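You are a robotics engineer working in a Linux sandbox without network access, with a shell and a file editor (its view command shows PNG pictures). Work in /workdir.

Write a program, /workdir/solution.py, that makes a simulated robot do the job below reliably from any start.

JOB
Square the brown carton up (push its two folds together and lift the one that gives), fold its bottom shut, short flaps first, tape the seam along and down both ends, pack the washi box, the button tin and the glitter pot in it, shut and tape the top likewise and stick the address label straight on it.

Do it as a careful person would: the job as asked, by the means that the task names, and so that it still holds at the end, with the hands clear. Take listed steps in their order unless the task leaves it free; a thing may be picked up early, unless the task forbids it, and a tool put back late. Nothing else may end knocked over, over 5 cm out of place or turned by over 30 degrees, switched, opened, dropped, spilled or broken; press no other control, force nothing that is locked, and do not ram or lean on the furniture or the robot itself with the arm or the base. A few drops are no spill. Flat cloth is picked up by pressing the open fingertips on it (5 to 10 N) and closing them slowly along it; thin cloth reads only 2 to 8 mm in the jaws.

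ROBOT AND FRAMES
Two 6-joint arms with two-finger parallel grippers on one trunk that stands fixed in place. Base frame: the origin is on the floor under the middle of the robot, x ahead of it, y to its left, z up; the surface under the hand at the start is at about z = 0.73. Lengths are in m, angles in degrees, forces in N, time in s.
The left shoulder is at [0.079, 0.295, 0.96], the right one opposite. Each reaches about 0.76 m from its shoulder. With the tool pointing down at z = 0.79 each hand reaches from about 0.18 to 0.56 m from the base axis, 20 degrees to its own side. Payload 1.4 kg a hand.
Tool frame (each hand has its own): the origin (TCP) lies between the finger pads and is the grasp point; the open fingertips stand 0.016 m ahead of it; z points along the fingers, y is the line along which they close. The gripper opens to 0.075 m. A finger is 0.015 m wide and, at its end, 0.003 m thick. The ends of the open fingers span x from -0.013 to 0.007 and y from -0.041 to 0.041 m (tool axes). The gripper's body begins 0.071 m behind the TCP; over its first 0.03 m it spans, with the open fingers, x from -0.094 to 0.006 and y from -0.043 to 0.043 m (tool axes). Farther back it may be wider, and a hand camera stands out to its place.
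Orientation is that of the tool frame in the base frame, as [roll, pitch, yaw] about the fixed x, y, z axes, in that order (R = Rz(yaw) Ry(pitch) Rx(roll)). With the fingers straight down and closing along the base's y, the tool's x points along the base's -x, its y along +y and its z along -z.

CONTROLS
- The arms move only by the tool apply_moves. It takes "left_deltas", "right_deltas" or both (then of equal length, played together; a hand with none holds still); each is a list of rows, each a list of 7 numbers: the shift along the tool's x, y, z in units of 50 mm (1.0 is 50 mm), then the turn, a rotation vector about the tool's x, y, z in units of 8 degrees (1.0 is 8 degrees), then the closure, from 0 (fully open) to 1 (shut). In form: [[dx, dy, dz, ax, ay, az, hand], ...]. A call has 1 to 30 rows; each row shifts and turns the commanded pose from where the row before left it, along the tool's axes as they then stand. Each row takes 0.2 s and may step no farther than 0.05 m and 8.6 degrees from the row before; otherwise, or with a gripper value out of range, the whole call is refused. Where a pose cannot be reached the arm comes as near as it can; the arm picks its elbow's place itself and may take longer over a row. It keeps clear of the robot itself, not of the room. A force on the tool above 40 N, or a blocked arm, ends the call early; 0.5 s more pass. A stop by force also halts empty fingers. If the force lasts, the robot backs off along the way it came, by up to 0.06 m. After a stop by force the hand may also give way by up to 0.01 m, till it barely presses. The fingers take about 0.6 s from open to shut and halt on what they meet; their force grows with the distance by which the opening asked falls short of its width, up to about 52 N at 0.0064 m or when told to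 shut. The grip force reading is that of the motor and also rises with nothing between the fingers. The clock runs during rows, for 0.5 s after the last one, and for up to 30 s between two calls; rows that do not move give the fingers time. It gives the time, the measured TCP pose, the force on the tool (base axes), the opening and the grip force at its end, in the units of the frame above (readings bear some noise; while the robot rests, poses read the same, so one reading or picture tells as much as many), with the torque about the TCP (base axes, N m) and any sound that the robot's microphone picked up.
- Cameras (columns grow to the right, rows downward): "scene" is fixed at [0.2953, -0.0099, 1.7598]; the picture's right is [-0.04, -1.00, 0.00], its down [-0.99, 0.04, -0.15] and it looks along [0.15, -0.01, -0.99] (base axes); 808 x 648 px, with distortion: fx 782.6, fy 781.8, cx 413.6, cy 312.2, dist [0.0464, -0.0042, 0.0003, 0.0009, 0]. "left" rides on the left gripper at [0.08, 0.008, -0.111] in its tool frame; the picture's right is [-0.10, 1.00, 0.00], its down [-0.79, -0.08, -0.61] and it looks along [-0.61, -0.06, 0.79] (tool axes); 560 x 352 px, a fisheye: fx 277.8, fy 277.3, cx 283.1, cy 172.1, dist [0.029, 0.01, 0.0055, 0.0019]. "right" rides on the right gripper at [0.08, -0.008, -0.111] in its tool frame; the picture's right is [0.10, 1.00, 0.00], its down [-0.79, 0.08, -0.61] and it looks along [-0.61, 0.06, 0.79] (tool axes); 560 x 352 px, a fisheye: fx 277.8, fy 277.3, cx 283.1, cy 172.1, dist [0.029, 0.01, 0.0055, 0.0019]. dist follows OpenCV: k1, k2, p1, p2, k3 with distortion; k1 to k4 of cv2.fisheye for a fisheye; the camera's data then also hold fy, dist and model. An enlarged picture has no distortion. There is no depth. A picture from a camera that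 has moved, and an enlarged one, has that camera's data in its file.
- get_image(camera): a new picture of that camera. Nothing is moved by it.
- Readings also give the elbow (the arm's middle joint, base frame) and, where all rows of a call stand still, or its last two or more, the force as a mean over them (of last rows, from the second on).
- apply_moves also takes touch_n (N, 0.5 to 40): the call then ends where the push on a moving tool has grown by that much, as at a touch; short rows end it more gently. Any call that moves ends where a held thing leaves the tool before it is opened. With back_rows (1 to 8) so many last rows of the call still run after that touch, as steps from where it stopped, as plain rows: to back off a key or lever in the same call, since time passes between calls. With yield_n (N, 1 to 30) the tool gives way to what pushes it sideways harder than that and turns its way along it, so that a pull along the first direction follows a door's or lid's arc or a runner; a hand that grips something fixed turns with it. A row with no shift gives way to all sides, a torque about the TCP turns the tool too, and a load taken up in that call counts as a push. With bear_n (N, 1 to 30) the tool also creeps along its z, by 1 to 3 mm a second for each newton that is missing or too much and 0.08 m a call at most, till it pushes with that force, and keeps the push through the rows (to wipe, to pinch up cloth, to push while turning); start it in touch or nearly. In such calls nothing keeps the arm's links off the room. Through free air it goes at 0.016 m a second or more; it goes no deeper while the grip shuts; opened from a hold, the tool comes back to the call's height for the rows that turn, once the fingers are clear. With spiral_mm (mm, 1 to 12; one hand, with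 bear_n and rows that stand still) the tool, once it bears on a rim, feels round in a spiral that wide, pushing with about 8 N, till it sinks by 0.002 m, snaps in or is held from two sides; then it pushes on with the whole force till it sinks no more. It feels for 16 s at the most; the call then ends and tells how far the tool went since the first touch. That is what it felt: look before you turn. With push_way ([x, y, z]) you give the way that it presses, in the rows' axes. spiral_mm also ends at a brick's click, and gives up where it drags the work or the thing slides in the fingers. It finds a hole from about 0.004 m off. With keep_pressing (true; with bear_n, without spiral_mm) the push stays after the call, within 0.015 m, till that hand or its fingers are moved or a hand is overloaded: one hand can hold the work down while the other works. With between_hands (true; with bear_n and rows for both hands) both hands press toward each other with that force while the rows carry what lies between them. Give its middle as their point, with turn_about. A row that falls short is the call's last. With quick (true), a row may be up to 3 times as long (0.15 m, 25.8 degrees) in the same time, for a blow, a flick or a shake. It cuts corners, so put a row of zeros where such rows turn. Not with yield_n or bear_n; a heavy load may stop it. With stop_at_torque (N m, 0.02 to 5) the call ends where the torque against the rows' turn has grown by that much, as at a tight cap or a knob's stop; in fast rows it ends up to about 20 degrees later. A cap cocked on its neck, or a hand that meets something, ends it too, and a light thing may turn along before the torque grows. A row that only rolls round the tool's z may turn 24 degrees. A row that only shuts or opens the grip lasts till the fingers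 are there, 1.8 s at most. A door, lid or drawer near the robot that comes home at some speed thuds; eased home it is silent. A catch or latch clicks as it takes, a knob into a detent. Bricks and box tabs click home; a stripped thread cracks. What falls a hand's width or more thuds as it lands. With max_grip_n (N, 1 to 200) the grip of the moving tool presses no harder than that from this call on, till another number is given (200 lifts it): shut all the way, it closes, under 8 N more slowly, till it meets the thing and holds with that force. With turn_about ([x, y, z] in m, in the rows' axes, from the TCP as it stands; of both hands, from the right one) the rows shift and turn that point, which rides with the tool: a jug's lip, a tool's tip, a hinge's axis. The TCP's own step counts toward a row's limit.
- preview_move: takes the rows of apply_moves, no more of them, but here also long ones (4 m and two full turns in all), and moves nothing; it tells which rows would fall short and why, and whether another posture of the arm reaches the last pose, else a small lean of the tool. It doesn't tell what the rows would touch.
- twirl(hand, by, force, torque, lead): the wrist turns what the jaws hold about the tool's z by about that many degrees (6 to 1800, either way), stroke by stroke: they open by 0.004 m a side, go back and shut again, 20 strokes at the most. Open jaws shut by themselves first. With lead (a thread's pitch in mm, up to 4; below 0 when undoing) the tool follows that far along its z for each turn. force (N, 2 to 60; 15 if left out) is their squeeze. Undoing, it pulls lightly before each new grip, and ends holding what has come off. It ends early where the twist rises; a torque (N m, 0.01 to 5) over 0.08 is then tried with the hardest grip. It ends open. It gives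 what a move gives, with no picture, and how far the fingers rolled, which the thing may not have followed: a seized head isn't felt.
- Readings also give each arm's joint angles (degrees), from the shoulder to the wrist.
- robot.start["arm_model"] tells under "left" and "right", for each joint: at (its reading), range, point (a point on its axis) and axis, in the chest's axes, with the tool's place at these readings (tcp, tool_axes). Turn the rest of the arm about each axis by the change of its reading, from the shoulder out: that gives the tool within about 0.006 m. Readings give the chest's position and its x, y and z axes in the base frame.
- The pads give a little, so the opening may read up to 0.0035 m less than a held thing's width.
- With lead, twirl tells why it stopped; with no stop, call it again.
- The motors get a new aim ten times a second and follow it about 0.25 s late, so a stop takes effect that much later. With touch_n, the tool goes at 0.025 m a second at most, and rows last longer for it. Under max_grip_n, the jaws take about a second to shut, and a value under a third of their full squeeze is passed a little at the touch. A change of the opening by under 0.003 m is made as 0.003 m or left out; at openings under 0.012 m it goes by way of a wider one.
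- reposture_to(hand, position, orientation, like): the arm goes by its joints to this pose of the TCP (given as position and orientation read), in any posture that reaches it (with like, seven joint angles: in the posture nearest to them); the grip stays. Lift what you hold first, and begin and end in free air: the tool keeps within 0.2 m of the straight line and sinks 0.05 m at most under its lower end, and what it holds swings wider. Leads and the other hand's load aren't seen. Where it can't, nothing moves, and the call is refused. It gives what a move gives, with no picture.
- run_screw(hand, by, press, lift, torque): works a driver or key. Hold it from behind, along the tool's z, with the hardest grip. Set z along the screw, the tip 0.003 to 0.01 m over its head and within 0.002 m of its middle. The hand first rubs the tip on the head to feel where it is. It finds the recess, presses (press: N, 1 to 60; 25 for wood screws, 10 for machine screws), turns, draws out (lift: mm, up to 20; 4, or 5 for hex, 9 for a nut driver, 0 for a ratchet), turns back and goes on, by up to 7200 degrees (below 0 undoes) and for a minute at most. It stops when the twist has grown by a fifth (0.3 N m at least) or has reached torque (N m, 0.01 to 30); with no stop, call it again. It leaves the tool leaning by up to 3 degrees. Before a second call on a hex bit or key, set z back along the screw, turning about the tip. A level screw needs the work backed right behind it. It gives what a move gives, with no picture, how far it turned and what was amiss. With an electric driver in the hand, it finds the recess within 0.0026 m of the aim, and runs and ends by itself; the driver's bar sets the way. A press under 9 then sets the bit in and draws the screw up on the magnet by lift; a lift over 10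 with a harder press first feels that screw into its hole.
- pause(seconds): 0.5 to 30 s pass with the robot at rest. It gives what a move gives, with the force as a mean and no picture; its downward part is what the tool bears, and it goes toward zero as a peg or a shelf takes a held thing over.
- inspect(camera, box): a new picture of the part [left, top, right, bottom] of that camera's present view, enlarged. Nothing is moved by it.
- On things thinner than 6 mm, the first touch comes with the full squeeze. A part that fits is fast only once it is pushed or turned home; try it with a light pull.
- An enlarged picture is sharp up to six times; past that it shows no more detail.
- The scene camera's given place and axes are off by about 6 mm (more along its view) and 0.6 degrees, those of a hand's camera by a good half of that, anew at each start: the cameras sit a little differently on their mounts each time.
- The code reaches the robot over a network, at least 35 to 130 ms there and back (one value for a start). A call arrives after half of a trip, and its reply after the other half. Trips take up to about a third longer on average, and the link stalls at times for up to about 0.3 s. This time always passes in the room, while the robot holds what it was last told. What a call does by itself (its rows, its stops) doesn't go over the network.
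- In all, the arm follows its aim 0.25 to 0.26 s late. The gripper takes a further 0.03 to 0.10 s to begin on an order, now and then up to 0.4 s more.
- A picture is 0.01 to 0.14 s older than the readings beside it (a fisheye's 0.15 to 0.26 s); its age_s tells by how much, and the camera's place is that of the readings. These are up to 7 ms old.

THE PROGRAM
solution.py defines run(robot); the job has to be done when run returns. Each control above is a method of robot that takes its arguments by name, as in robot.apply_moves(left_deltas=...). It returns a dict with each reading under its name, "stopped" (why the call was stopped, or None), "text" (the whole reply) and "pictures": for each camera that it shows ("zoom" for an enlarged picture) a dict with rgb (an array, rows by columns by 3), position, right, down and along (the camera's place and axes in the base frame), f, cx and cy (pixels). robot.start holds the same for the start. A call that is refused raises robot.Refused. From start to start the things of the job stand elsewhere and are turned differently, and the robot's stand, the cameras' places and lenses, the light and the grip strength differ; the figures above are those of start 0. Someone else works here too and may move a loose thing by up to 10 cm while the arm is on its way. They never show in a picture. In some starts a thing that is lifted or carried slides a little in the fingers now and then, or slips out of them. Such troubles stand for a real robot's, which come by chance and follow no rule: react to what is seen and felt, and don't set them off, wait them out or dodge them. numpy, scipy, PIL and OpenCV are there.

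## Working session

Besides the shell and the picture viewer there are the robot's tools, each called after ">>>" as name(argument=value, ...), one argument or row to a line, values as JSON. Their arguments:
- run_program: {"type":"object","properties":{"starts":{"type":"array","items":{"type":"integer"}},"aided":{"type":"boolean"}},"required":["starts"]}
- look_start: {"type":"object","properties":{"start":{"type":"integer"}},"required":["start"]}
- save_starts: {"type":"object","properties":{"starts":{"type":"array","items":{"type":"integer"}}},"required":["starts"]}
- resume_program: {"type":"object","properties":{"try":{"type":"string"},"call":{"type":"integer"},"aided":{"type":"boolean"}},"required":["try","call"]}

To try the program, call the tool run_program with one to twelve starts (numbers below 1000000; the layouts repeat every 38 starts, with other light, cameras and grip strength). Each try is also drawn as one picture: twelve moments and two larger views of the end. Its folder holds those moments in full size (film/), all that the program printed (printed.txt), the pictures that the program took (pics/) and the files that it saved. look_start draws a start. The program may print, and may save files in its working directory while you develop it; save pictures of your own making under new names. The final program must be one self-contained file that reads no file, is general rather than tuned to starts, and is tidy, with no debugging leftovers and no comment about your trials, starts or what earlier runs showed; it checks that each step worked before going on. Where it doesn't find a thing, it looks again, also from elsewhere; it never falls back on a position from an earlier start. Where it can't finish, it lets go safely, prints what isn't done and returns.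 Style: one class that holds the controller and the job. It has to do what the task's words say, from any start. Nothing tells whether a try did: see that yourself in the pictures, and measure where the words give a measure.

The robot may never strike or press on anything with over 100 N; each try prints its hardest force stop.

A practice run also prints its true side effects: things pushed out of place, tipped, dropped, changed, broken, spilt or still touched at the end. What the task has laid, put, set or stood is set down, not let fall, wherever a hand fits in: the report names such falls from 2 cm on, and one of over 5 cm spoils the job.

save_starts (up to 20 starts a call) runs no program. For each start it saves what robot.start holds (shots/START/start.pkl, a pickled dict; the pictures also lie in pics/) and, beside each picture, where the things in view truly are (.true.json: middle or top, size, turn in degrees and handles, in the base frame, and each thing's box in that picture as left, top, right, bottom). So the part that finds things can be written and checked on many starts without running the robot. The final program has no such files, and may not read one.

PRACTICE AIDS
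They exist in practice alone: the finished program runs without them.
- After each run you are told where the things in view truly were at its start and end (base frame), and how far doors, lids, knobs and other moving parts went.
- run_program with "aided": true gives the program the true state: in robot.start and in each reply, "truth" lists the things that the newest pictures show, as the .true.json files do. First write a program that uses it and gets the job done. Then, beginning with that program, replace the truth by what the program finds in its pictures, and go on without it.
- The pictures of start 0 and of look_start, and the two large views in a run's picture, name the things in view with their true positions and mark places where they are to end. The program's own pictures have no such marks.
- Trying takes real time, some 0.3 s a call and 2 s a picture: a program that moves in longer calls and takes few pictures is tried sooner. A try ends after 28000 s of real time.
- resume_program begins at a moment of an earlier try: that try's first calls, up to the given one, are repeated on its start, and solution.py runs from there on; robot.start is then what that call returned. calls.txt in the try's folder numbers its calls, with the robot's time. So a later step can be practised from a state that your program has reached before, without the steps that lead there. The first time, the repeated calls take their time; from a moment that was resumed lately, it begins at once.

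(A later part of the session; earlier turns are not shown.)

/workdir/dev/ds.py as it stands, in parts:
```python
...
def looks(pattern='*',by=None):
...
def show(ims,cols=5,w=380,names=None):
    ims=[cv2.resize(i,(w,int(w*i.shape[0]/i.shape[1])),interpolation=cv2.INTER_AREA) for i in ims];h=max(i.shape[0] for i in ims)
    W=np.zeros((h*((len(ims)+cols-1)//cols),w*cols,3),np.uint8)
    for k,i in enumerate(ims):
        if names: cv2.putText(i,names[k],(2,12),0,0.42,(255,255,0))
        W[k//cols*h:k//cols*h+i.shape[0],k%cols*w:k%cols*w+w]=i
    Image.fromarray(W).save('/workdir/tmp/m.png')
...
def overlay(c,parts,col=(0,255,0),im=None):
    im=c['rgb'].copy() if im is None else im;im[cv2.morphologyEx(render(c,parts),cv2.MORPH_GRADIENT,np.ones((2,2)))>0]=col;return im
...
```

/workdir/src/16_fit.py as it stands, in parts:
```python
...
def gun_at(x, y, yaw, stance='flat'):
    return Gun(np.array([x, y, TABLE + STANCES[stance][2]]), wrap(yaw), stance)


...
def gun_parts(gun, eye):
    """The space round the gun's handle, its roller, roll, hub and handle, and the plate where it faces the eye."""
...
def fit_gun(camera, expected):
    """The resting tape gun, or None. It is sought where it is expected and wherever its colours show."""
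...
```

```bash
cd /workdir && cat src/30_see.py src/50_tape.py
```

```text
    # Looking

    def develop(self, name, picture):
        """Adds to a picture its tints, as they differ from that of the table."""
        camera = dict(picture, **{key: np.array(picture[key], float) for key in ('position', 'right', 'down', 'along')})
        camera['position'] -= self.eye_error * (name == 'scene')
        if name not in self.wood:
            self.wood[name] = table_tint(camera)
        return dict(camera, tints=tints(camera['rgb']) - self.wood[name])

    def look(self, point=None, size=0.55):
        """A picture of the scene camera, enlarged round a point where one is given."""
        if point is None:
            return self.develop('scene', self.robot.get_image(camera='scene')['pictures']['scene'])
        half = self.eye['f'] * size / 2 / np.linalg.norm(point - self.eye['position']) * np.array([1, 0.85])
        corner = np.clip(project(self.eye, point) - half, 0, np.maximum(self.eye['size'] - 2 * half, 0))
        box = np.r_[corner, np.minimum(corner + 2 * half, self.eye['size'])].astype(int).tolist()
        return self.develop('scene', self.robot.inspect(camera='scene', box=box)['pictures']['zoom'])

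    def glance(self, hand):
        return self.develop(hand, self.robot.get_image(camera=hand)['pictures'][hand])

    def peek(self, hand, target, eye, aslant=38):
        """A picture of a hand's camera, taken from a point toward a target that lies so far aslant of the fingers."""
        lens = axes_from([-sin(aslant), -0.06 * SIDE[hand], cos(aslant)], Z)
        turns = [turn(target - eye, roll) @ axes_from(target - eye, X) @ lens.T for roll in range(0, 360, 15)]
        poses = [(eye - axes @ [0.08, 0.008 * SIDE[hand], -0.111], axes) for axes in turns]
        self.closure[hand] = OPEN
        with suppress(InterruptedError):
            self.travel(hand, *max(poses, key=lambda pose: min(margin(hand, *pose), 700 * clearance(*pose, self.others()))))
        self.wait(0.5)
        return self.glance(hand)

    def overlook(self, hand, point, aside=0):
        """A picture of a place from above, in which the fingers do not hide it."""
        way = flat(point - BASE[hand])
        eye = point - way + turn(Z, aside) @ unit(way) * np.clip(np.linalg.norm(way) - 0.1, 0.2, 0.4) + 0.37 * Z
        return self.peek(hand, point, eye, 19)

    def views(self, point):
        """Pictures of a place from one side after the other."""
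        self.park()
        yield self.look(point, 0.7)
        for aside in (0, -12, 12):
            camera = self.overlook(HANDS[int(point[1] < 0)], point, aside)
            self.park()
            yield camera

    def search(self, name, fit, point):
        """What a fit finds in the first picture that shows a thing, near a point or else anywhere on the table."""
        for near in (point, *(np.array([self.edge + 0.2, y, point[2]]) for y in (-0.1, 0.25, -0.5))):
            for camera in self.views(near):
                found = fit(camera, near)
                if found:
                    return found
        raise RuntimeError(f'the {name} was not found')

    def survey(self):
        """Learns the table's colour in each camera, and finds the table's edge, the wall and the leaflet."""
        left_view, _ = (self.develop(hand, self.robot.start['pictures'][hand]) for hand in HANDS)
        self.park()
        camera = self.look()
        self.eye = dict(camera, rgb=None, tints=None, size=np.array(camera['rgb'].shape[1::-1]))
        self.edge, self.things['wall'], self.things['leaflet'] = find_room(camera, left_view)

    def calibrate(self):
        """Finds how far the scene camera is off, by where it shows the fingertips in front of the flat carton."""
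        errors = []
        for hand, along, heights in (('left', 0.06, (0.2, 0.11)), ('right', -0.2, (0.11, 0.2))):
            self.closure[hand] = SHUT
            ray = unit(self.eye['position'] - self.at(-0.03, along, 0))
            for height in heights:
                point = self.at(-0.03, along, 0) + ray * height / ray[2]
                poses = [tip(point, leaning(hand, lean, forward)) for lean in range(-45, 46, 15) for forward in (0, 15, 30)]
                self.swing(**{hand: max(poses, key=lambda pose: abs(pose[1][:, 1] @ ray) + min(margin(hand, *pose) - 8, 0))})
                shift = fit_fingers(shrunk(self.look(point, 0.2), 2), *self.pose(hand))
                errors.append(shift - ray * shift[2] / ray[2])
            self.park(hand)
        self.eye_error = np.mean(errors, axis=0)

    def find_carton(self, *levels):
        """Looks how the carton is placed. levels tell how it may be: LYING, UPENDED or UPRIGHT. Returns the picture."""
        self.park()
        masked = [cuboid(*feeder_parts(*self.label)[0]._replace(size=(0.2, 0.35, 0))), *gun_parts(self.gun, self.eye['position'])[1:]]
        for _ in range(3):
            near = self.things['carton'].top
            camera = self.look(np.r_[near[:2], TABLE + 0.09], 0.6)
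            fits = {level: fit_tube(camera, masked, near) if level == LYING else fit_carton(camera, masked, level, near)
                    for level in levels or [self.level]}
            self.level = max(fits, key=lambda level: fits[level][0])
            _, self.middle, self.yaw, self.shear, self.flaps = fits[self.level]
            self.things['carton'] = carton_block(self.middle, self.yaw, self.shear, self.flaps)
            if np.linalg.norm((self.things['carton'].top - near)[:2]) < 0.07:
                break
        return camera

    def expect_carton(self, place):
        self.things['carton'] = self.things['carton']._replace(top=np.r_[place[:2], self.things['carton'].top[2]])

    def find_label(self):
        self.label = self.search('label', fit_feeder, self.label[0])
        self.things['feeder'] = Block(self.label[0] + 0.014 * turn(Z, self.label[1]) @ Y, self.label[1], (0.12, 0.142, 0.075))

    def find_thing(self, name):
        seen = self.search(name, lambda camera, near: fit_thing(camera, name, near, 0.25), self.things[name].top)
        self.things[name] = self.resting(seen, seen.top)

    def resting(self, thing, place):
        """A thing as it stands at a place, on the mat or on the table."""
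        on_mat = distance(flat(place), feeder_parts(*self.label)[0]) == 0
        return thing._replace(top=np.r_[place[:2], (MAT if on_mat else TABLE) + thing.size[2]])

    def sight_gun(self, expected):
        """The gun as it shows from over its handle, or from higher up where that is out of reach."""
        hold = self.best_hold(expected) if expected.stance == 'flat' else None
        if hold is None or hold[0, 2] < 0:
            return fit_gun(self.overlook('right', gun_point(expected, GUN_MIDDLE)), expected)
        self.closure['right'] = OPEN
        with suppress(InterruptedError):
            self.travel('right', *self.gun_grasp(expected, hold, 0.13))
        self.wait(0.5)
        return fit_gun(self.glance('right'), expected)

    def find_gun(self):
        """Looks for the tape gun where it should be, then all over the right of the table, till two looks agree."""
        for place in (None, (0.45, -0.62), (0.4, -0.45), (0.65, -0.55), (0.35, -0.78), (0.6, -0.75), (0.5, -0.2)):
            guess = fit_gun(self.overlook('right', np.r_[place, TABLE]), gun_at(*place, 0)) if place else self.gun
            for _ in range(3):
                seen = guess and self.sight_gun(guess)
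                if seen and np.linalg.norm(seen.handle - guess.handle) < 0.05 and seen.stance[:3] == guess.stance[:3]:
                    self.gun = seen
                    return
                guess = seen
        raise RuntimeError('the tape gun was not found')

    # The tape gun

    def gun_grasp(self, gun, hold, up=0, back=0):
        """The pose that holds the lying gun by its handle. hold gives the tool's axes in those of the gun."""
        return gun.handle + turn(Z, gun.yaw) @ (GUN_GRIP - back * X) + up * Z, turn(Z, gun.yaw) @ hold

    def best_hold(self, *places, back=0):
        """A hold with which the right hand reaches the gun at each of these places, or None."""
        def worth(hold):
            poses = [self.gun_grasp(place, hold, up, back) for place in places for up in (0, 0.08)]
            return min(min(margin('right', *pose), 500 * clearance(*pose, self.others()), 8) for pose in poses)

        leans = (25, 10, 35, -5, -20, -33)[:6 if back else 5]
        hold = max((turn(Y, -lean) @ turn(Z, roll) @ DOWN for roll in (0, 180) for lean in leans), key=worth)
        return hold if worth(hold) > 0 else None

    def gun_lies_at(self, place):
        return (np.linalg.norm(self.gun.handle - place.handle) < 0.03 and abs(wrap(self.gun.yaw - place.yaw)) < 12
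                and self.gun.stance == place.stance)

    def grip_gun(self, hold, back=0, force=200):
        """Closes the fingers on the gun's handle, so far back from the usual spot.

        Where the backs of the fingers face the roll, they come down well behind it and then slide forward."""
        expected = self.gun
        self.closure['right'] = OPEN
        self.travel('right', *self.gun_grasp(expected, hold, 0.08, back))
        self.trim('right')
        seen = fit_gun(self.glance('right'), expected)
        self.gun = seen or expected
        if not (seen and self.gun_lies_at(expected)):
            raise InterruptedError('the tape gun is not where it was')
        self.gun_home = self.gun_home or seen
        low, behind = self.gun_rest.handle[2] - seen.handle[2], max(back, 0.03 * (hold[0, 0] < 0))
        self.move(0.015, right=[self.gun_grasp(seen, hold, *stage) for stage in ((0.05, behind), (low + 0.008, behind), (low, back))])
        self.grip(force, right=SHUT)
        if abs(self.now['right_opening'] - HANDLE_WIDTH) > 0.006:
            self.grip(right=OPEN)
            raise InterruptedError('the fingers missed the handle of the tape gun')

    def take_gun(self, hold):
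        self.grip_gun(hold)
        self.hold, self.load['right'] = hold, (hold.T @ (GUN_MIDDLE - GUN_GRIP), GUN_WEIGHT * Z)
        self.shift(0.015, right=0.05 * Z)

    def skim(self, pose):
        """Carries the gun to a pose by the arm's joints, low over the table and without swinging out to the left."""
        outline = (GUN_OUTLINE - GUN_GRIP) @ self.hold
        way = [tool_pose('right', angles) for angles in np.linspace(*(joints('right', *end)[0] for end in (self.goal['right'], pose)), 7)]
        bounds = np.array([(0, position[1] + (outline @ axes[1]).max(), position[2] + (outline @ axes[2]).min()) for position, axes in way])
        wanted = np.linspace(bounds[0], bounds[-1], 7)
        wanted[1:-1, 1] = np.minimum(bounds[1:-1, 1], wanted[:, 1].max() - 0.015)
        self.sag['right'] = 0 * Z, np.eye(3)
        self.move(0.045, 8, right=[(position + shift, axes) for (position, axes), shift in zip(way, wanted - bounds)][1:])

    def lay_gun(self, place):
        self.pivot['right'] = FINGERTIP * Z
        self.skim(self.gun_grasp(place, self.hold, 0.045))
        self.trim('right')
        self.move(0.008, right=self.gun_grasp(place, self.hold, 0.005))
        self.load['right'] = 0 * Z, 0 * Z
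        self.move(0.004, 2, right=self.gun_grasp(place, self.hold))
        self.grip(right=OPEN)
        self.gun, self.hold = place, None
        self.shift(right=0.12 * Z)

    def turn_gun_over(self, hold):
        """Lifts the gun loosely by the end of its handle till it hangs, tilts it past upright and lowers it onto its other side."""
        def propped(nose, angle, up=0):
            tilt = max(15 - 60 * hold[0, 2], 0) * min(angle / 70, 1)
            return self.gun_grasp(self.gun_rest, turn(Y, -tilt) @ other, 0.25 * sin(angle) + up, 0.27 * cos(angle) - nose)

        other = CARRYING_HOLD if hold[0, 0] > 0 else TAPING_HOLD
        self.grip_gun(hold, HANDLE_END, 15)
        position, axes = self.goal['right']
        inward = flat(BASE['right'] - position)
        with suppress(InterruptedError):
            self.move(0.012, right=(position + 0.29 * Z + inward * max(1 - 0.4 / np.linalg.norm(inward), 0), axes))
            self.swing(right=propped(0.05, 90, 0.04))
            self.wait(2)
            for stage in ((0.05, 90), (0.05, 70), (0.05, 58), (0.05, 47), (0.07, 35), (0.1, 25), (0.14, 15), (0.205, 0)):
                if self.lag('right')[2] < 0.025:
                    self.move(0.01, right=propped(*stage))
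        self.grip(right=OPEN)
        self.gun = self.gun_rest
        self.lift(0.12, 'right')

    def draw_gun(self, aside):
        """Presses on the gun's roll, so far off its middle, and tips the gun over where it stands on edge or else draws it into reach."""
        roll, plate = gun_point(self.gun, GUN_ROLL), -gun_axes(self.gun)[:, 2]
        if abs(plate[2]) < 0.5:
            def risk(way):
                return max(np.linalg.norm(flat(roll + way - BASE['right'])) - 0.66, self.edge + 0.05 - (roll + way)[0], 0)

            by = min((0.08 * plate, -0.08 * plate), key=risk)
            self.drag('right', roll + ROLL_RADIUS * Z + (0.008 + aside) * unit(by), by, 0, 12)
        else:
            room = cuboid(*self.things['carton'])[:, 1].min() - (self.gun.handle + GUN_OUTLINE @ gun_axes(self.gun).T)[:, 1].max()
            by = np.array([max(self.edge + 0.09, 0.37) - roll[0], min(room - 0.06, -0.54 - self.gun.handle[1]), 0])
            self.drag('right', roll + 0.025 * Z + aside * Y, by + 0.02 * unit(by), 0, 16)
        self.gun = self.gun._replace(handle=self.gun.handle + by)

    def bring_gun(self, place):
        """Sees to it that the gun lies at a place, the right way up. Where one hold cannot take it there, it is laid down on the way."""
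        def carry():
            if self.gun.stance == 'flipped' and (hold := self.best_hold(self.gun, back=HANDLE_END)) is not None:
                return self.turn_gun_over(hold)
            for stop in (place, gun_at(self.gun_rest.handle[0], -0.6, 45)):
                if self.gun.stance == 'flat' and (hold := self.best_hold(self.gun, stop)) is not None:
                    self.take_gun(hold)
                    return self.lay_gun(stop)
            return self.draw_gun(next(asides))

        def there():
            self.find_gun()
            return self.gun_lies_at(place)

        asides = iter((0, -0.008, 0.01, 0, -0.02, 0.022) * 3)
        if not there():
            self.insist('moving the tape gun', carry, there, 18)

    def roller_at(self, across, along, up):
        """The tool pose that puts the middle of the hanging gun's roller at a point by the seam."""
        gun = turn(Z, self.yaw) @ turn(X, 20) @ axes_from(-X, -Z)
        return self.at(across, along, up) + gun @ (GUN_GRIP - ROLLER), gun @ TAPING_HOLD

    def hold_down(self):
        """Presses both long flaps shut under the open left fingers, and looks how far the carton has swayed."""
        axes = slanting('left', 48, -1, self.yaw) @ turn(Z, 180)
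        self.closure['left'] = OPEN
        self.swing(left=tip(self.at(0, 0.07, 0.1), axes), right=PARKED['right'])
        self.move(left=tip(self.at(0, 0.07, 0.06), axes))
        self.trim('left')
        self.move(0.008, left=tip(self.at(0, 0.07, 0.03), axes))
        self.move(0.008, left=(*tip(self.at(0, 0.07, 0), axes), -8 * Z))
        self.bear_down(21, 'left')
        self.middle, self.yaw = fit_held_carton(self.look(self.middle, 0.45), self.middle, self.yaw, self.level)

    def roller_reading(self):
        """Where the roller is read to be, from the middle of the carton's rim."""
        return (self.tip_of('right') - self.middle) @ turn(Z, self.yaw)

    def roll(self, along, up, inward=0, down=0, step=0.005):
        """Takes the roller to a point, pushing with these forces, and steers it back toward its track."""
        push = inward * turn(Z, self.yaw) @ Y - down * Z
        self.move(step, right=(*self.roller_at(self.track + self.steer, along, up), push))
        self.steer += 0.4 * (self.track - self.roller_reading()[0]) * (inward > 0)

    def roll_up_end(self):
        """Rolls up the carton's end and over its edge. Returns where along the seam the roller met the end."""
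        end = -HALF_LENGTH - ROLLER_RADIUS
        self.skim(self.roller_at(0, end - 0.05, TABLE + 0.05 - self.level))
        self.move(right=self.roller_at(self.track, end - 0.035, -0.058))
        self.trim('right')
        self.steer = -0.003
        self.roll(end, -0.058, 12, step=0.008)
        self.roll(end, -0.024, 12)
        end = self.roller_reading()[1] - 0.011
        for up in np.arange(-0.014, 0.045, 0.006):
            self.roll(end, up, 9)
            if self.roller_reading()[1] > end + 0.028:
                return end
        raise InterruptedError('the roller did not get over the edge')

    def roll_along_seam(self, end):
        """Presses the roller onto the seam, rolls it back nearly to the edge and then on past the middle."""
        self.steer = 0.007
        self.roll(end + 0.035, self.roller_reading()[2], step=0.012)
        self.roll(end + 0.035, ROLLER_RADIUS - 0.004, 3, 12, 0.008)
        top = np.clip(self.roller_reading()[2], 0, 0.025) - 0.004
        for along in np.arange(0.027, 0.005, -0.005):
            if self.roller_reading()[1] > end + 0.03:
                self.roll(end + along, top, 3, 12)
        for along in np.linspace(end + 0.06, 0.025, 4):
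            self.steer -= 0.003
            self.roll(along, top, 3, 12, 0.007)
            if self.lag('right')[2] < -0.012:
                raise InterruptedError('the roller ran off the carton')

    def tape_half(self):
        """Rolls tape up the right end of the carton and along the seam past the middle, then tears it off."""
        self.hold_down()
        self.take_gun(TAPING_HOLD)
        self.pivot['right'] = TAPING_HOLD.T @ (ROLLER - GUN_GRIP)
        self.roll_along_seam(self.roll_up_end())
        self.move(0.015, right=[(*self.roller_at(0, 0.02, 0.04), 0 * Z), self.roller_at(0, -0.02, 0.1)])
        self.move(right=[self.roller_at(0, -HALF_LENGTH - aside, up) for aside, up in (
            (-0.06, 0.045), (0.03, 0.045), (0.062, 0), (0.062, TABLE + 0.05 - self.level))])
        self.lay_gun(self.gun_rest)
        self.lift(0.1, 'left')

    def taped_share(self, camera, start, end):
        """How much of a stretch shows tape. It is measured from the carton's right edge: down the end below zero, else along the seam."""
        way = np.arange(start, end, 0.002)
        points = grid(np.arange(-0.06, 0.061, 0.002), np.maximum(way, 0) - HALF_LENGTH, np.minimum(way, 0))
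        return tape_cover(camera, self.middle + points @ turn(Z, self.yaw).T)

    def half_taped(self):
        """Whether tape runs without a gap up the right end and along the shut seam to its middle."""
        scene = self.find_carton()
        side = self.peek('right', self.at(0, -HALF_LENGTH, -0.01), self.at(-0.01, -HALF_LENGTH - 0.16, 0.11))
        return (self.flaps[2:].min() > 60 and self.taped_share(side, -0.036, 0.026) > 0.92
                and max(self.taped_share(camera, 0.015, HALF_LENGTH) for camera in (side, scene)) > 0.95)
```

```bash
cd /workdir && cat src/60_pack.py src/70_label.py
```

```text
    # The goods

    def others(self, name=None):
        return [block for other, block in self.things.items() if other != name]

    def grasp(self, thing, yaw, lean):
        """The pose that takes a thing by its sides, the camera toward yaw + 180 and lowered by the lean."""
        length, width, height = thing.size
        offset = [0.45 * (width - length), 0, FINGERTIP * cos(lean) - 0.011 - 0.2 * height]
        return thing.top + turn(Z, yaw) @ offset, leaning('left', 0, lean, yaw)

    def best_grasp(self, hand, name, thing, leans):
        """Worth, yaw and lean of the best way to take a thing. The worth is below zero where there is none."""
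        def worth(yaw, lean):
            position, axes = self.grasp(thing, yaw, lean)
            reach = min(margin(hand, position + up * Z, axes) for up in (0, 0.07)) - 2
            return reach if reach < -8 else min(1.5 * reach, 1000 * clearance(position, axes, blocks) - 5, 20) * (1 - abs(lean) / 150)

        blocks = self.others(name)
        yaws = range(-180, 180, 6) if thing.size[0] == thing.size[1] else (thing.yaw, thing.yaw + 180)
        return max((worth(yaw, lean), yaw, lean) for yaw in yaws for lean in leans)

    def best_reach(self, name, thing):
        """Worth, yaw, lean and hand of the best way to take a thing from afar."""
        return max((*self.best_grasp(hand, name, thing, (20, 29, 36, 42, 47)), hand) for hand in HANDS)

    def take(self, hand, name, yaw, lean):
        """Lifts a thing a little. False where it turns out to lie elsewhere."""
        thing = self.things[name]
        position, axes = self.grasp(thing, yaw, lean)
        self.closure[hand] = OPEN
        self.travel(hand, position + 0.062 * Z, axes)
        self.trim(hand)
        seen = fit_thing(self.glance(hand), name, thing.top, 0.12)
        if not seen:
            raise InterruptedError(f'the {name} is not where it was')
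        # A slanting view tells the distance poorly.
        offset = turn(Z, yaw) @ ((seen.top - thing.top) @ turn(Z, yaw) * [cos(lean) ** 2, 1, 0])
        if np.linalg.norm(offset) > self.leeway or abs(wrap(seen.yaw - thing.yaw, 180)) > 500 * self.leeway:
            self.leeway += 0.01
            self.rise(*HANDS)
            self.find_thing(name)
            return False
        self.leeway = LEEWAY
        self.move(0.012, **{hand: [(position + offset + up * Z, axes) for up in (0.045, 0)]})
        self.grip(12, **{hand: SHUT})
        self.taken_from[hand] = self.goal[hand]
        self.shift(0.015, **{hand: 0.07 * Z})
        if min(abs(self.now[hand + '_opening'] - width) for width in GOODS[name]) > 0.007:
            raise InterruptedError(f'the fingers missed the {name}')
        return True

    def travel(self, hand, position, axes):
        """Goes to a pose by way of a height that clears the open carton."""
        self.rise(hand)
        self.swing(**{hand: (np.r_[position[:2], self.ceiling(position)], axes)})
        if self.ceiling(position) > position[2]:
            self.move(**{hand: (position, axes)})

    def rise(self, *hands):
        for hand in hands:
            height = self.ceiling(self.goal[hand][0]) - self.goal[hand][0][2]
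            if height > 0:
                self.lift(height, hand)

    def ceiling(self, position):
        near = distance(np.r_[position[:2], TABLE], self.things['carton'])
        return max(position[2], np.interp(near, [0.1, 0.2], [self.things['carton'].top[2] + 0.07, 0.9]), 0.9)

    def set_down(self, hand, pose):
        """Lowers a held thing from a little above a pose, lets go of it and draws the hand up."""
        self.move(0.015, **{hand: (pose[0] + 0.02 * Z, pose[1])})
        self.trim(hand)
        self.move(0.006, **{hand: (pose[0] - 0.002 * Z, pose[1])})
        self.grip(**{hand: max(1 - (self.now[hand + '_opening'] + 0.013) / SPAN, OPEN)})
        del self.taken_from[hand]
        self.shift(0.015, **{hand: 0.055 * Z})

    def free_spot(self, hand, name, lean):
        """Where a hand at this lean can put a thing so that the right hand can take it for the carton."""
        best = -6, None, None
        for x in self.place[0] + np.arange(-0.05, 0.11, 0.035):
            for y in np.arange(-0.145, -0.04, 0.02):
                for yaw in range(-120, 121, 30):
                    spot = Block(np.array([x, y, TABLE + GOODS[name][2]]), yaw, GOODS[name])
                    position, axes = self.grasp(spot, yaw, lean)
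                    worth = min(1.5 * margin(hand, position + 0.07 * Z, axes) - 3, 1.5 * margin(hand, position, axes) - 3,
                                1000 * clearance(position, axes, self.others(name)) - 5, 25,
                                1000 * min(distance(spot.top, block) for block in self.others(name)) - 500 * spot.size[0] - 15)
                    if worth > best[0]:
                        worth = min(worth, self.best_grasp('right', name, spot, [SLOTS[name][2]])[0])
                        best = max(best, (worth, spot, yaw), key=lambda choice: choice[0])
        return best[1:]

    def bring_near(self, hand, name, yaw, lean):
        """Moves a thing to where the right hand reaches it with the fingers down."""
        spot, turned = self.free_spot(hand, name, lean)
        if spot is None:
            raise RuntimeError(f'there is no room for the {name} beside the carton')
        if self.take(hand, name, yaw, lean):
            position, axes = self.grasp(spot, turned, lean)
            self.travel(hand, position + 0.06 * Z, axes)
            self.set_down(hand, (position, axes))
            self.things[name] = spot

    def drag(self, hand, spot, by, roll, force):
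        """Draws a thing along with the fingertips: pressed on a spot of its top, or, with no force, from a spot behind it."""
        self.closure[hand] = SHUT
        position, axes = pressing(hand, spot, roll)
        self.travel(hand, position + 0.04 * Z, axes)
        self.trim(hand)
        if force:
            self.shift(**{hand: -0.026 * Z})
            depth = spot[2] - self.plant(hand)
            if depth > 0.02:
                raise InterruptedError('the fingertips came down beside the thing')
            spot = spot - depth * Z
        self.move(0.008, **{hand: [(*pressing(hand, spot + part * by, roll), -force * Z) for part in (0, 0.33, 0.67, 1)]})
        self.move(**{hand: (*pressing(hand, spot + by + 0.05 * Z, roll), 0 * Z)})

    def draw_near(self, name):
        """Draws a thing that no hand can take toward where one can, from behind it where the fingers get there."""
        def room(hand, spot, by, roll, _):
            poses = [pressing(hand, spot + part * by, roll) for part in (0, 1)]
            return min(min(margin(hand, *pose) - 3, 1000 * clearance(*pose, blocks, SHUT) - 5,
                           1000 * (balls(*pose, SHUT)[6:, 2].min() - thing.top[2]) - 10) for pose in poses)

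        thing, blocks, plans = self.things[name], self.others(name), []
        ends = thing.top + np.outer([-0.5, 0.5], (thing.size[0] - thing.size[1]) * turn(Z, thing.yaw) @ X)
        for point, way, far in product(np.unique([*ends, thing.top], axis=0), CIRCLE, (0.055, 0.1)):
            lever = np.cross(point - thing.top, way)[2]
            moved = self.resting(thing._replace(yaw=thing.yaw + 1600 * lever), thing.top + (0.85 - 14 * abs(lever)) * far * way)
            free = min(distance(ends + part * far * way, block).min() for block in blocks for part in (0.5, 1)) - thing.size[1] / 2
            if free < 0.01 or moved.top[2] > thing.top[2] or moved.top[0] < self.edge + 0.1:
                continue
            worth = min(self.best_reach(name, moved)[0], 12) - 30 * far - 2 * way[0]
            behind = next(spot for spot in point - np.outer(np.arange(0, 0.2, 0.002), way) if distance(spot, thing) > 0.02)
            for spot, by, force in ((behind - 0.012 * Z, (far + 0.01) * way, 0), (point, far * way, 5)):
                pull = max(product(HANDS, [spot], [by], (-90, 90, 0), [force]), key=lambda pull: min(room(*pull), 5))
                if room(*pull) > 0:
                    plans.append((worth - 1.5 * force - 80 * np.linalg.norm(spot - point), pull))
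        if not plans:
            raise RuntimeError(f'the {name} is out of reach')
        self.drag(*max(plans, key=lambda plan: plan[0])[1])

    def put_in(self, name, yaw):
        """Takes a thing with the right hand and sets it on the carton's floor."""
        across, along, lean = SLOTS[name]

        def over(across, along, up):
            spot = Block(self.at(across, along, 0) * [1, 1, 0] + (FLOOR + GOODS[name][2] + up) * Z, 0, GOODS[name])
            return self.grasp(spot, self.yaw - 90, lean)

        # The hand barely fits: its body passes the flaps' tips first, and then, after a step aside, its camera.
        entry, low = (across / 2, along + (-0.02 if lean else 0.02)), 0.087 - GOODS[name][2]
        if not self.take('right', name, yaw, lean):
            return False
        self.travel('right', *over(*entry, 0.19))
        self.trim('right')
        self.move(0.02, right=over(*entry, low))
        self.move(0.012, right=over(across, along, low))
        self.set_down('right', over(across, along, 0))
        self.move(0.02, right=[over(*entry, 0.08), over(*entry, 0.19)])
        return True

    def is_packed(self, name):
        """Looks for a thing round where it last was, and where it is not there, in the carton and from other sides."""
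        def outside(thing):
            return distance(thing.top, self.things['carton']) > 0

        self.find_carton()
        seen = fit_thing(self.look(self.things[name].top, 0.7), name, self.things[name].top, 0.25)
        if seen and outside(seen):
            self.things[name] = self.resting(seen, seen.top)
            return False
        camera = self.peek('right', self.at(0, 0, -WALL), self.at(0, -0.03, 0.27))
        seen = fit_thing(camera, name, np.r_[self.middle[:2], FLOOR + GOODS[name][2]], HALF_LENGTH, True)
        if seen and not outside(seen):
            return True
        self.find_thing(name)
        return not outside(self.things[name])

    def advance(self, name):
        """Takes a thing one step toward the carton. True where that step has put it in."""
        thing = self.things[name]
        worth, yaw, _ = self.best_grasp('right', name, thing, [SLOTS[name][2]])
        if worth > 3:
            return self.put_in(name, yaw)
        worth, yaw, lean, hand = self.best_reach(name, thing)
        if worth < 1:
            self.draw_near(name)
            self.rise(*HANDS)
            self.find_thing(name)
        else:
            self.bring_near(hand, name, yaw, lean)
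        return False

    def pack(self, name):
        for _ in range(24):
            with self.recovering():
                self.find_carton()
                if not self.advance(name):
                    self.rise(*HANDS)
                    continue
            if self.is_packed(name):
                del self.things[name]
                return
        raise RuntimeError(f'the {name} is not in the carton')

    # The label

    def pinch(self, middle, yaw, way, tilt, shift):
        """The pose that holds a label by its free end, which points toward yaw - 90, shifted in the label's axes."""
        frame = turn(Z, yaw)
        axes = frame @ turn(X, -tilt) @ turn(Y, -way.slope * np.sign(way.side)) @ turn(Z, way.side) @ axes_from(Y, way.flip * X)
        return tip(middle + frame @ (shift + [0.01 * sin(way.side), -0.041 - 0.007 * abs(sin(way.side)), 0]), axes)

    def peeling(self, way):
        """Poses above the label's free end, before it, on it, and on the way off the feeder."""
        back = -0.04 * turn(Z, 0.7 * way.side) @ Y
        return [self.pinch(*self.label, way, way.tilt, shift) for shift in (
            back + 0.09 * Z, back, 0 * Z, 0.02 * Z - 0.004 * Y, 0.05 * Z - 0.012 * Y, 0.1 * Z - 0.02 * Y)]

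    def laying(self, middle, yaw, way):
        """Poses that lower the drooping label till its far half lies flat."""
        way = way._replace(slope=6 * (abs(way.side) > 45))
        return [self.pinch(middle, yaw, way, tilt, back * Y + up * Z) for back, up, tilt in (
            (0.02, 0.11, 15), (0.018, 0.06, 15), (0.012, 0.04, 20), (0.005, 0.022, 28), (0, 0.009, 33))]

    def plan_laying(self, way, place):
        """Cost, yaw and side of the seam of the best way to lay the label on the carton at a place, and the pinning hand's roll."""
        other, choices = HANDS[way.hand == 'left'], [(np.inf,)]
        for yaw, flap in product(self.yaw + np.arange(0, 360, 10), (np.sign(way.side),) if abs(way.side) > 25 else (1, -1)):
            middle = np.r_[place[:2], UPRIGHT] + flap * LABEL_OFFSET * turn(Z, yaw) @ X
            poses = self.laying(middle, yaw, way)
            reach = min(margin(way.hand, *pose) for pose in poses[::2])
            if reach > 9 and SIDE[way.hand] * poses[-1][1][1, 2] < -0.3 and clearance(*poses[-1], self.others('carton')) > 0.02:
                room, roll = max((gap(poses[-1], pressing(other, middle + 0.035 * turn(Z, yaw) @ Y, roll)), roll) for roll in (-70, 0, 70))
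                if room > 0.01:
                    choices.append((abs(wrap(yaw - self.yaw, 180)) / 10 - min(reach, 25) / 2, yaw, flap, roll))
        return min(choices)

    def plan_label(self):
        """The way in which to pinch the label, the carton's place meanwhile, and how to lay the label there."""
        takes = []
        for way in map(Pinch._make, product(HANDS, range(-100, 101, 10), (0, 8, 16), range(0, 71, 10), (1, -1))):
            if abs(way.side) < 25 or way.flip == np.sign(way.side):
                reach = min(margin(way.hand, *pose) for pose in self.peeling(way)[1:4])
                if reach > 3:
                    steep = np.interp(way.tilt, [0, 18, 50, 70], [18, 0, 32, 120])
                    takes.append((0.4 * abs(way.side) + steep + 2 * way.slope - 2 * min(reach, 12), way))
        for (_, way), y in product(sorted(takes), (self.place[1], -0.25, -0.32, -0.38)):
            place = np.array([self.place[0], y, TABLE])
            blocks = Block(place + WALL * Z, 0, (0.3, 0.3, WALL)), self.things['leaflet'], self.things['wall']
            if min(clearance(*pose, blocks) for pose in self.peeling(way)[1:3]) > 0.015:
                cost, *laying = self.plan_laying(way, place)
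                if laying:
                    return way, place, laying
        raise RuntimeError('the label is out of reach')

    def peel_label(self, way, deeper, higher):
        """Pinches the label's free end and lifts it off; less deeply where the fingers catch the feeder's lip with it."""
        hand, (over, before, *poses) = way.hand, self.peeling(way)
        self.closure[hand] = 0.47
        self.travel(hand, *over)
        self.move(0.02, **{hand: before})
        self.trim(hand)
        self.trim(hand)
        for by in deeper - 0.005 * np.arange(7):
            shift = turn(Z, self.label[1]) @ [-deeper * sin(way.side), by, higher]
            pinched, *off = [(position + shift, axes) for position, axes in poses]
            self.move(0.008, **{hand: pinched})
            self.grip(**{hand: SHUT})
            if self.now[hand + '_opening'] < 0.0012:
                return self.move(0.008, **{hand: off})
            higher += self.lag(hand)[2]
            self.grip(**{hand: 0.7})
        raise InterruptedError('the fingers did not get the label alone')

    def lay_label(self, way, yaw, flap, roll):
        """Lays the label on a long flap, straightens it, pins it with the other hand and lets go."""
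        hand, other, yaw = way.hand, HANDS[way.hand == 'left'], yaw + wrap(self.yaw - yaw, 180)
        frame = turn(Z, yaw)
        middle = self.middle + 0.004 * Z + flap * LABEL_OFFSET * frame @ X
        poses = self.laying(middle, yaw, way)
        self.travel(hand, *poses[0])
        self.move(0.015, **{hand: poses[1]})
        self.trim(hand)
        self.move(0.008, **{hand: poses[2:]})
        for _ in range(3):
            seen, turned = fit_label(self.look(middle, 0.3), [middle], yaw) or (middle, yaw)
            if abs(turned - yaw) < 2 and np.linalg.norm(seen - middle) < 0.006:
                break
            position, axes = self.goal[hand]
            back = turn(Z, yaw - turned)
            self.move(0.008, 3, **{hand: (middle + back @ (position - seen), back @ axes)})
        self.pin_label(other, middle, frame, roll)
        self.grip(**{hand: 0.85})
        self.shift(0.008, **{hand: frame @ turn(Z, way.side / 2) @ [0, -0.04, 0.012]})
        self.shift(**{hand: frame @ turn(Z, way.side) @ [0, -0.03, 0.08]})
        self.park(hand)
        self.press_label(other, middle, frame, roll)

    def pin_label(self, hand, middle, frame, roll):
        position, axes = pressing(hand, middle + 0.035 * frame @ Y, roll)
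        self.closure[hand] = SHUT
        self.travel(hand, position + 0.04 * Z, axes)
        self.trim(hand)
        self.move(0.008, **{hand: [(position, axes), (position, axes, -12 * Z)]})

    def press_label(self, hand, middle, frame, roll):
        """Dabs the label down all over, from its pinned end on."""
        dabs, raised = [], max(self.lag(hand)[2] - 0.004, 0)
        self.lift(0.014 + raised, hand)
        for row, along in enumerate(np.linspace(0.046, -0.046, 6)):
            for across in np.array([-0.024, 0, 0.024]) * (-1) ** row:
                position, axes = pressing(hand, middle + frame @ [across, along, raised], roll)
                dabs += [(position + up * Z, axes, -force * Z) for up, force in ((0.014, 0), (0, 12), (0, 12), (0.014, 0))]
        self.move(0.012, **{hand: dabs})
        self.label_pressed = True
        self.lift(0.08, hand)

    def find_laid_label(self):
        """The middle and yaw of the label on the carton, or None."""
        self.find_carton()
        for camera in self.views(self.middle):
            seen = fit_label(camera, [self.at(flap * LABEL_OFFSET, 0, 0.004) for flap in (1, -1)], self.yaw)
            if seen:
                return seen
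        return None

    def stick_label(self):
        def attempt():
            if self.laid_label:
                middle, yaw = self.laid_label
                hand = HANDS[int(middle[1] < 0)]
                self.pin_label(hand, middle, turn(Z, yaw), 0)
                return self.press_label(hand, middle, turn(Z, yaw), 0)
            self.find_label()
            way, place, (yaw, *laying) = self.plan_label()
            for spot in (self.place, place):
                self.arrange(spot, wrap(yaw - self.yaw, 180))
            self.find_label()
            self.peel_label(way, *next(offsets))
            return self.lay_label(way, yaw, *laying)

        def stuck():
            self.laid_label = self.find_laid_label()
            self.label_pressed &= bool(self.laid_label)
            return self.label_pressed

        offsets = iter(((-0.001, 0), (0.008, 0), (0.016, 0.01), (0.004, 0.018)))
        self.insist('sticking the label on', attempt, stuck)
        if abs(self.laid_label[1] - self.yaw) > 8:
            print('The label lies askew.')
```

```bash
cd /workdir && cat src/80_job.py src/90_run.py; cat dev/ds.py dev/sub.py
```

```text
    # The job

    def recover(self):
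        """Draws the hands back after a stop, and puts down what they still carry."""
        for height in (0.06, 0.04, 0.02, 0):
            self.sag = {hand: (np.zeros(3), np.eye(3)) for hand in HANDS}
            try:
                self.lift(height, *(hand for hand in HANDS if not self.parked(hand)))
                if self.hold is not None and self.now['right_opening'] > 0.01:
                    self.swing(right=self.gun_grasp(self.gun_rest, self.hold, 0.1))
                    self.lay_gun(self.gun_rest)
                self.hold, self.pivot['right'], self.load['right'] = None, FINGERTIP * Z, (0 * Z, 0 * Z)
                for hand, (position, axes) in list(self.taken_from.items()):
                    if self.now[hand + '_opening'] > 0.01:
                        self.travel(hand, position + 0.06 * Z, axes)
                        self.set_down(hand, (position, axes))
                self.taken_from.clear()
                self.rise(*HANDS)
                return self.park()
            except (InterruptedError, self.robot.Refused):
                continue

    @contextmanager
    def recovering(self):
        """Lets the job go on where the moves inside are stopped."""
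        try:
            yield
        except InterruptedError:
            self.recover()

    def insist(self, what, step, done, tries=4):
        """Repeats a step till a look shows that it has worked."""
        for _ in range(tries):
            with self.recovering():
                step()
            if done():
                return
        raise RuntimeError(f'{what} did not work')

    def find_goods(self):
        """Looks where the feeder and the goods that are not yet packed are."""
        self.find_label()
        for name in GOODS.keys() & self.things.keys():
            self.find_thing(name)

    def prepare(self):
        """Looks the table over, chooses the work place and clears the tape gun from it."""
        self.survey()
        self.gun = self.gun_rest = gun_at(np.clip(self.edge + 0.07, 0.3, 0.4), -0.65, 24)
        self.label = np.array([self.edge + 0.27, 0.2, LABEL_HEIGHT]), 0
        self.find_label()
        mat = feeder_parts(*self.label)[0]
        self.things.update({name: Block(mat.top + size[2] * Z, 0, size) for name, size in GOODS.items()},
                           carton=Block(np.array([self.edge + 0.18, -0.24, TABLE]), 0, (0, 0, 0)))
        self.find_carton(LYING)
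        self.calibrate()
        self.find_goods()
        nearest = min(self.things[name].top[1] - np.hypot(*self.things[name].size[:2]) / 2 for name in (*GOODS, 'feeder'))
        front = np.array([self.edge, np.clip(nearest - 0.19, -0.21, -0.15), TABLE])
        self.place = np.r_[np.clip(min(max(self.edge + 0.15, 0.435), self.edge + distance(front, self.things['leaflet']) - 0.2), 0.405, 0.47), front[1:]]
        self.bring_gun(self.gun_rest)

    def work_on_carton(self, what, step, done, *levels):
        """Repeats a step till a look at the carton shows that it has worked."""
        if not done():
            self.insist(what, step, lambda: self.find_carton(*levels) and done(), 7)

    def open_carton(self):
        def attempt():
            for _ in range(3):
                if self.shear < 20 and (np.linalg.norm(self.middle - place) > 0.025 or abs(self.yaw) > 10):
                    self.slide_flat(place)
                    self.find_carton()
            self.square_up(next(gaps))

        place = np.r_[min(max(self.edge + 0.08, 0.415), self.place[0]), self.place[1:]]
        gaps = iter((0.018, 0.027, 0.014, 0.033) * 2)
        self.find_carton()
        self.work_on_carton('squaring the carton', attempt, lambda: self.shear > 75)
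        self.work_on_carton('standing the carton up', self.stand_up, lambda: self.level == UPENDED, LYING, UPENDED)

    def fold(self):
        def squarely(step, yaw=8):
            if abs(wrap(yaw - self.yaw, 180)) > 17 or np.linalg.norm((self.middle - self.place)[:2]) > 0.035:
                self.arrange(self.place, wrap(yaw - self.yaw, 180))
            step()

        def short_flaps():
            if self.flaps[2:].max() > next(limits, -4):
                squarely(lambda: self.spread_long_flaps(next(reaches, 0.13)))
                self.find_carton()
            squarely(self.fold_flaps)

        def long_flaps():
            if self.flaps[2:].max() < 35 and (self.level == UPRIGHT or next(singly)):
                squarely(self.fold_near_flap_first)
            else:
                squarely(self.fold_flaps, 84)

        limits, reaches, singly = iter([1 if self.level == UPRIGHT else 5]), iter((0.11, 0.122)), iter((False, True) * 4)
        self.work_on_carton('folding the short flaps', short_flaps, lambda: self.flaps[:2].min() > 45)
        self.work_on_carton('folding the long flaps', long_flaps, lambda: self.flaps[2:].min() > 35)

    def tape(self):
        """Tapes the seam from each end in turn. Where the tape does not take, the roller is run a little to either side."""
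        def attempt():
            self.bring_gun(self.gun_rest)
            self.find_carton()
            self.fold()
            self.arrange(self.place, wrap(HEADING - self.yaw, 180))
            self.track = track + next(asides)
            self.tape_half()

        for by in (0, -180):
            self.arrange(self.place, wrap(HEADING - self.yaw, 180) + by)
            track, asides = self.track, iter((0, 0, 0.012, -0.012, 0, 0.024, -0.024, 0))
            self.insist('taping', attempt, self.half_taped, 8)

    def close_bottom(self):
        self.fold()
        self.tape()

    def turn_carton_over(self):
        self.arrange(self.place, wrap(HEADING - self.yaw, 180))
        offsets = iter((0.018, 0.03, 0.04, 0.05) * 2)
        self.work_on_carton('turning the carton over', lambda: self.turn_over(next(offsets)),
                            lambda: self.flaps[2:].max() < 35, UPENDED, UPRIGHT)
        self.level = UPRIGHT

    def pack_goods(self):
        """Packs the goods in their order, but those within reach before one that lies behind them."""
        while rest := [name for name in GOODS if name in self.things]:
            self.find_goods()
            self.pack(next((name for name in rest if self.best_reach(name, self.things[name])[0] >= 1), rest[-1]))

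    def close_top(self):
        self.find_carton()
        self.arrange(self.place, wrap(HEADING - self.yaw, 180))
        self.fold()
        self.tape()

    def put_gun_back(self):
        self.find_carton()
        self.arrange(self.place, 0)
        self.bring_gun(self.gun_home)

    def work(self):
        steps = [self.prepare, self.open_carton, self.close_bottom, self.turn_carton_over, self.pack_goods, self.close_top,
                 self.stick_label, self.put_gun_back]
        try:
            while steps:
                steps[0]()
                steps.pop(0)
            self.park()
        except (RuntimeError, InterruptedError, self.robot.Refused) as trouble:
            print(f'Stopped because {trouble}. Not done:', ', '.join(step.__name__.replace('_', ' ') for step in steps))
            self.recover()


def run(robot):
    Packer(robot).work()
# dataset access: for d in looks('076*','find_carton'): d['camera'] (developed), d['T'] (truth by name)
import sys,glob,pickle,os,json,time
sys.path.insert(0,'/workdir/dev');import cam
from PIL import Image
for _f in sorted(glob.glob('/workdir/src/1*.py')): exec(open(_f).read())
np.set_printoptions(precision=3,suppress=True,linewidth=200)
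def records(run):
    f=open(run+'/looks.pkl','rb');R=[]
    try:
        while True: R.append(pickle.load(f))
    except EOFError: pass
    P=sorted(glob.glob(run+'/*.png'),key=lambda p:int(os.path.basename(p).split('_')[0]))
    for d,p in zip(R,P[len(P)-len(R):]): d['file']=p;d['run']=os.path.basename(run);d['T']={t['name']:t for t in d['truth'] or []};d['name']=d['run'].replace('_start','/')+':'+str(d['n'])
    return R
def looks(pattern='*',by=None):
    for run in sorted(glob.glob('/workdir/data/'+pattern)):
        R=records(run);W={}
        for d in R:
            if by and not any(b in list(dict.fromkeys(d['by']))[:2] for b in by.split()): continue
            k=d['cam']
            if k not in W: W[k]=(d.get('wood') or {}).get(k)
            if W[k] is None: W[k]=table_tint(cam.load(R[0]['file'] if k=='scene' else f'{run}/000_{k}.png'))
            c=cam.load(d['file']);c['position']=c['position']-(d.get('eye_error') if k=='scene' and d.get('eye_error') is not None else 0);c['tints']=tints(c['rgb'])-W[k];d['camera']=c
            yield d
def draw(c,parts,color=(0,255,0),im=None):
    im=c['rgb'].copy() if im is None else im
    for p in parts: cv2.polylines(im,[cv2.convexHull((project(c,p)*16).astype(np.int32))],True,color,1,cv2.LINE_AA,4)
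    return im
def crop(im,c,parts,pad=25):
    u=project(c,np.vstack(parts));m=(u.min(0)+u.max(0))/2;h=(u.max(0)-u.min(0)).max()/2+pad
    return cv2.getRectSubPix(im,(int(2*h),int(2*h)),tuple(map(float,m)))
def show(ims,cols=5,w=380,names=None):
    ims=[cv2.resize(i,(w,int(w*i.shape[0]/i.shape[1])),interpolation=cv2.INTER_AREA) for i in ims];h=max(i.shape[0] for i in ims)
    W=np.zeros((h*((len(ims)+cols-1)//cols),w*cols,3),np.uint8)
    for k,i in enumerate(ims):
        if names: cv2.putText(i,names[k],(2,12),0,0.42,(255,255,0))
        W[k//cols*h:k//cols*h+i.shape[0],k%cols*w:k%cols*w+w]=i
    Image.fromarray(W).save('/workdir/tmp/m.png')
def true_rim(T,z):
    c=[];ref=T['brown carton inside']['top'] if 'brown carton inside' in T else None
    if 'brown carton inside' in T: t=T['brown carton inside'];c=[(np.array(t['top']),t['yaw'])]
    W={n:np.array(t['centre']) for n,t in T.items() if n=='brown carton' or n.startswith('brown') and(n.endswith('wall') or n.endswith('flap'))}
    if ref is None: ref=np.mean(list(W.values()),0)
    for n,t in T.items():
        if n=='brown carton': yaw=t['yaw'];d=0.0817*turn(Z,yaw)@Y
        elif n.startswith('brown') and n.endswith('wall'):
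            v=np.array(t['centre'])-t['pivot'];yaw=np.degrees(np.arctan2(v[1],v[0]));d=turn(Z,yaw)@Y*(0.0817 if 'back' in n else 0.1117);yaw+=0 if 'back' in n else 90
        else: continue
        c.append((min((np.array(t['centre'])+k*d for k in(1,-1)),key=lambda p:np.linalg.norm((p-ref)[:2])),yaw))
    if not c: return np.full(3,np.nan),np.nan
    return np.r_[np.mean([p for p,_ in c],0)[:2],z],wrap(c[0][1]+90,180)
def overlay(c,parts,col=(0,255,0),im=None):
    im=c['rgb'].copy() if im is None else im;im[cv2.morphologyEx(render(c,parts),cv2.MORPH_GRADIENT,np.ones((2,2)))>0]=col;return im
def board(d):
    t=d['all']['address label'];return [cuboid(np.r_[t['centre'][:2],MAT]+turn(Z,t['yaw'])@[0,-0.072,0],t['yaw'],(.2,.35,.006))]
def shot(s,k='scene'):
    c=cam.load(f'/workdir/shots/{s}/pics/000_{k}.png');c['tints']=tints(c['rgb'])-table_tint(c)
    return c,{t['name']:t for q in('left','right','scene') for t in json.load(open(f'/workdir/shots/{s}/pics/000_{q}.true.json'))['things']},{t['name'] for t in json.load(open(f'/workdir/shots/{s}/pics/000_{k}.true.json'))['things']}
def states(run):
    f=open(glob.glob(f'/workdir/runs/{run}/state.pkl')[0],'rb');R={}
    try:
        while True: n,d,r=pickle.load(f);d['now']=r;R[n]=d
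    except EOFError: pass
    return R
def rpose(r,h): return np.array(r[h+'_position']),Rotation.from_euler('xyz',r[h+'_orientation'],degrees=True).as_matrix()
mm=lambda v:np.round(np.array(v)*1000).astype(int)
def sub(f,a,b,n=1):
    f='/workdir/'+(f if '/' in f else [p for p in __import__('glob').glob('/workdir/src/'+f+'*')][0][9:])
    s=open(f).read();assert a in s,(f,a[:80]);open(f,'w').write(s.replace(a,b) if n==0 else s.replace(a,b,n))
def cut(f,a,b,new):
    f='/workdir/'+(f if '/' in f else [p for p in __import__('glob').glob('/workdir/src/'+f+'*')][0][9:])
    s=open(f).read();i=s.index(a);j=s.index(b,i+1) if b else len(s);open(f,'w').write(s[:i]+new+s[j:])
```

```bash
cd /workdir && export OMP_NUM_THREADS=1 && cat > tmp/g265.py <<'E'
exec(open('/workdir/dev/ds.py').read())
ims=[];names=[]
for d in looks('158*265'):
    if {'sight_gun','find_gun','grip_gun'}&set(d['by']) and d['n'] in (23,405,) or ({'sight_gun','find_gun','grip_gun'}&set(d['by']) and 395<d['n']<430):
        c=d['camera'];g=d['gun'];e=gun_at(*g[0][:2],*g[1:]);r=fit_gun(c,e)
        t=d['T'].get('red tape gun')
        print(d['name'],d['by'][:3],e,r,t and (t['handles'][0],t['yaw'],t.get('tilt')))
        im=overlay(c,gun_parts(e,c['position']),(0,0,255))
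        if r: im=overlay(c,gun_parts(r,c['position']),im=im)
        ims.append(im);names.append(d['name'])
show(ims[:6],3,560,names)
E
python3 tmp/g265.py
```

```text
158/265:23 ['sight_gun', 'find_gun', 'there'] Gun(handle=array([ 0.3  , -0.65 ,  0.759]), yaw=24.0, stance='flat') Gun(handle=array([ 0.302, -0.457,  0.748]), yaw=np.float64(-16.12553042392335), stance='on its nose') ([0.291, -0.467, 0.759], -15.0, 0)
158/265:398 ['peek', 'overlook', 'find_gun'] Gun(handle=array([ 0.3  , -0.65 ,  0.759]), yaw=24.0, stance='flat') Gun(handle=array([ 0.539, -0.662,  0.759]), yaw=np.float64(106.00453284430944), stance='flat') ([0.376, -0.628, 0.759], 21.0, 0)
158/265:401 ['peek', 'overlook', 'sight_gun'] Gun(handle=array([ 0.3  , -0.65 ,  0.759]), yaw=24.0, stance='flat') Gun(handle=array([ 0.382, -0.628,  0.759]), yaw=np.float64(24.322847545422746), stance='flat') ([0.376, -0.628, 0.759], 21.0, 0)
158/265:405 ['sight_gun', 'find_gun', 'there'] Gun(handle=array([ 0.3  , -0.65 ,  0.759]), yaw=24.0, stance='flat') Gun(handle=array([ 0.557, -0.664,  0.759]), yaw=np.float64(105.64721460822614), stance='flat') ([0.376, -0.628, 0.759], 21.0, 0)
158/265:409 ['peek', 'overlook', 'sight_gun'] Gun(handle=array([ 0.3  , -0.65 ,  0.759]), yaw=24.0, stance='flat') Gun(handle=array([ 0.384, -0.629,  0.759]), yaw=np.float64(24.768725690099274), stance='flat') ([0.376, -0.628, 0.759], 21.0, 0)
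158/265:412 ['peek', 'overlook', 'find_gun'] Gun(handle=array([ 0.3  , -0.65 ,  0.759]), yaw=24.0, stance='flat') Gun(handle=array([ 0.378, -0.633,  0.759]), yaw=np.float64(23.77665526785566), stance='flat') ([0.376, -0.628, 0.759], 21.0, 0)
158/265:416 ['sight_gun', 'find_gun', 'there'] Gun(handle=array([ 0.3  , -0.65 ,  0.759]), yaw=24.0, stance='flat') Gun(handle=array([ 0.392, -0.627,  0.759]), yaw=np.float64(24.27438905611885), stance='flat') ([0.376, -0.628, 0.759], 21.0, 0)
158/265:420 ['peek', 'overlook', 'sight_gun'] Gun(handle=array([ 0.3  , -0.65 ,  0.759]), yaw=24.0, stance='flat') Gun(handle=array([ 0.383, -0.63 ,  0.759]), yaw=np.float64(24.612362427965593), stance='flat') ([0.376, -0.628, 0.759], 21.0, 0)
158/265:424 ['sight_gun', 'find_gun', 'there'] Gun(handle=array([ 0.3  , -0.65 ,  0.759]), yaw=24.0, stance='flat') Gun(handle=array([ 0.393, -0.626,  0.759]), yaw=np.float64(24.655527157312235), stance='flat') ([0.376, -0.628, 0.759], 21.0, 0)
158/265:429 ['peek', 'overlook', 'find_gun'] Gun(handle=array([ 0.3  , -0.65 ,  0.759]), yaw=24.0, stance='flat') None None
```

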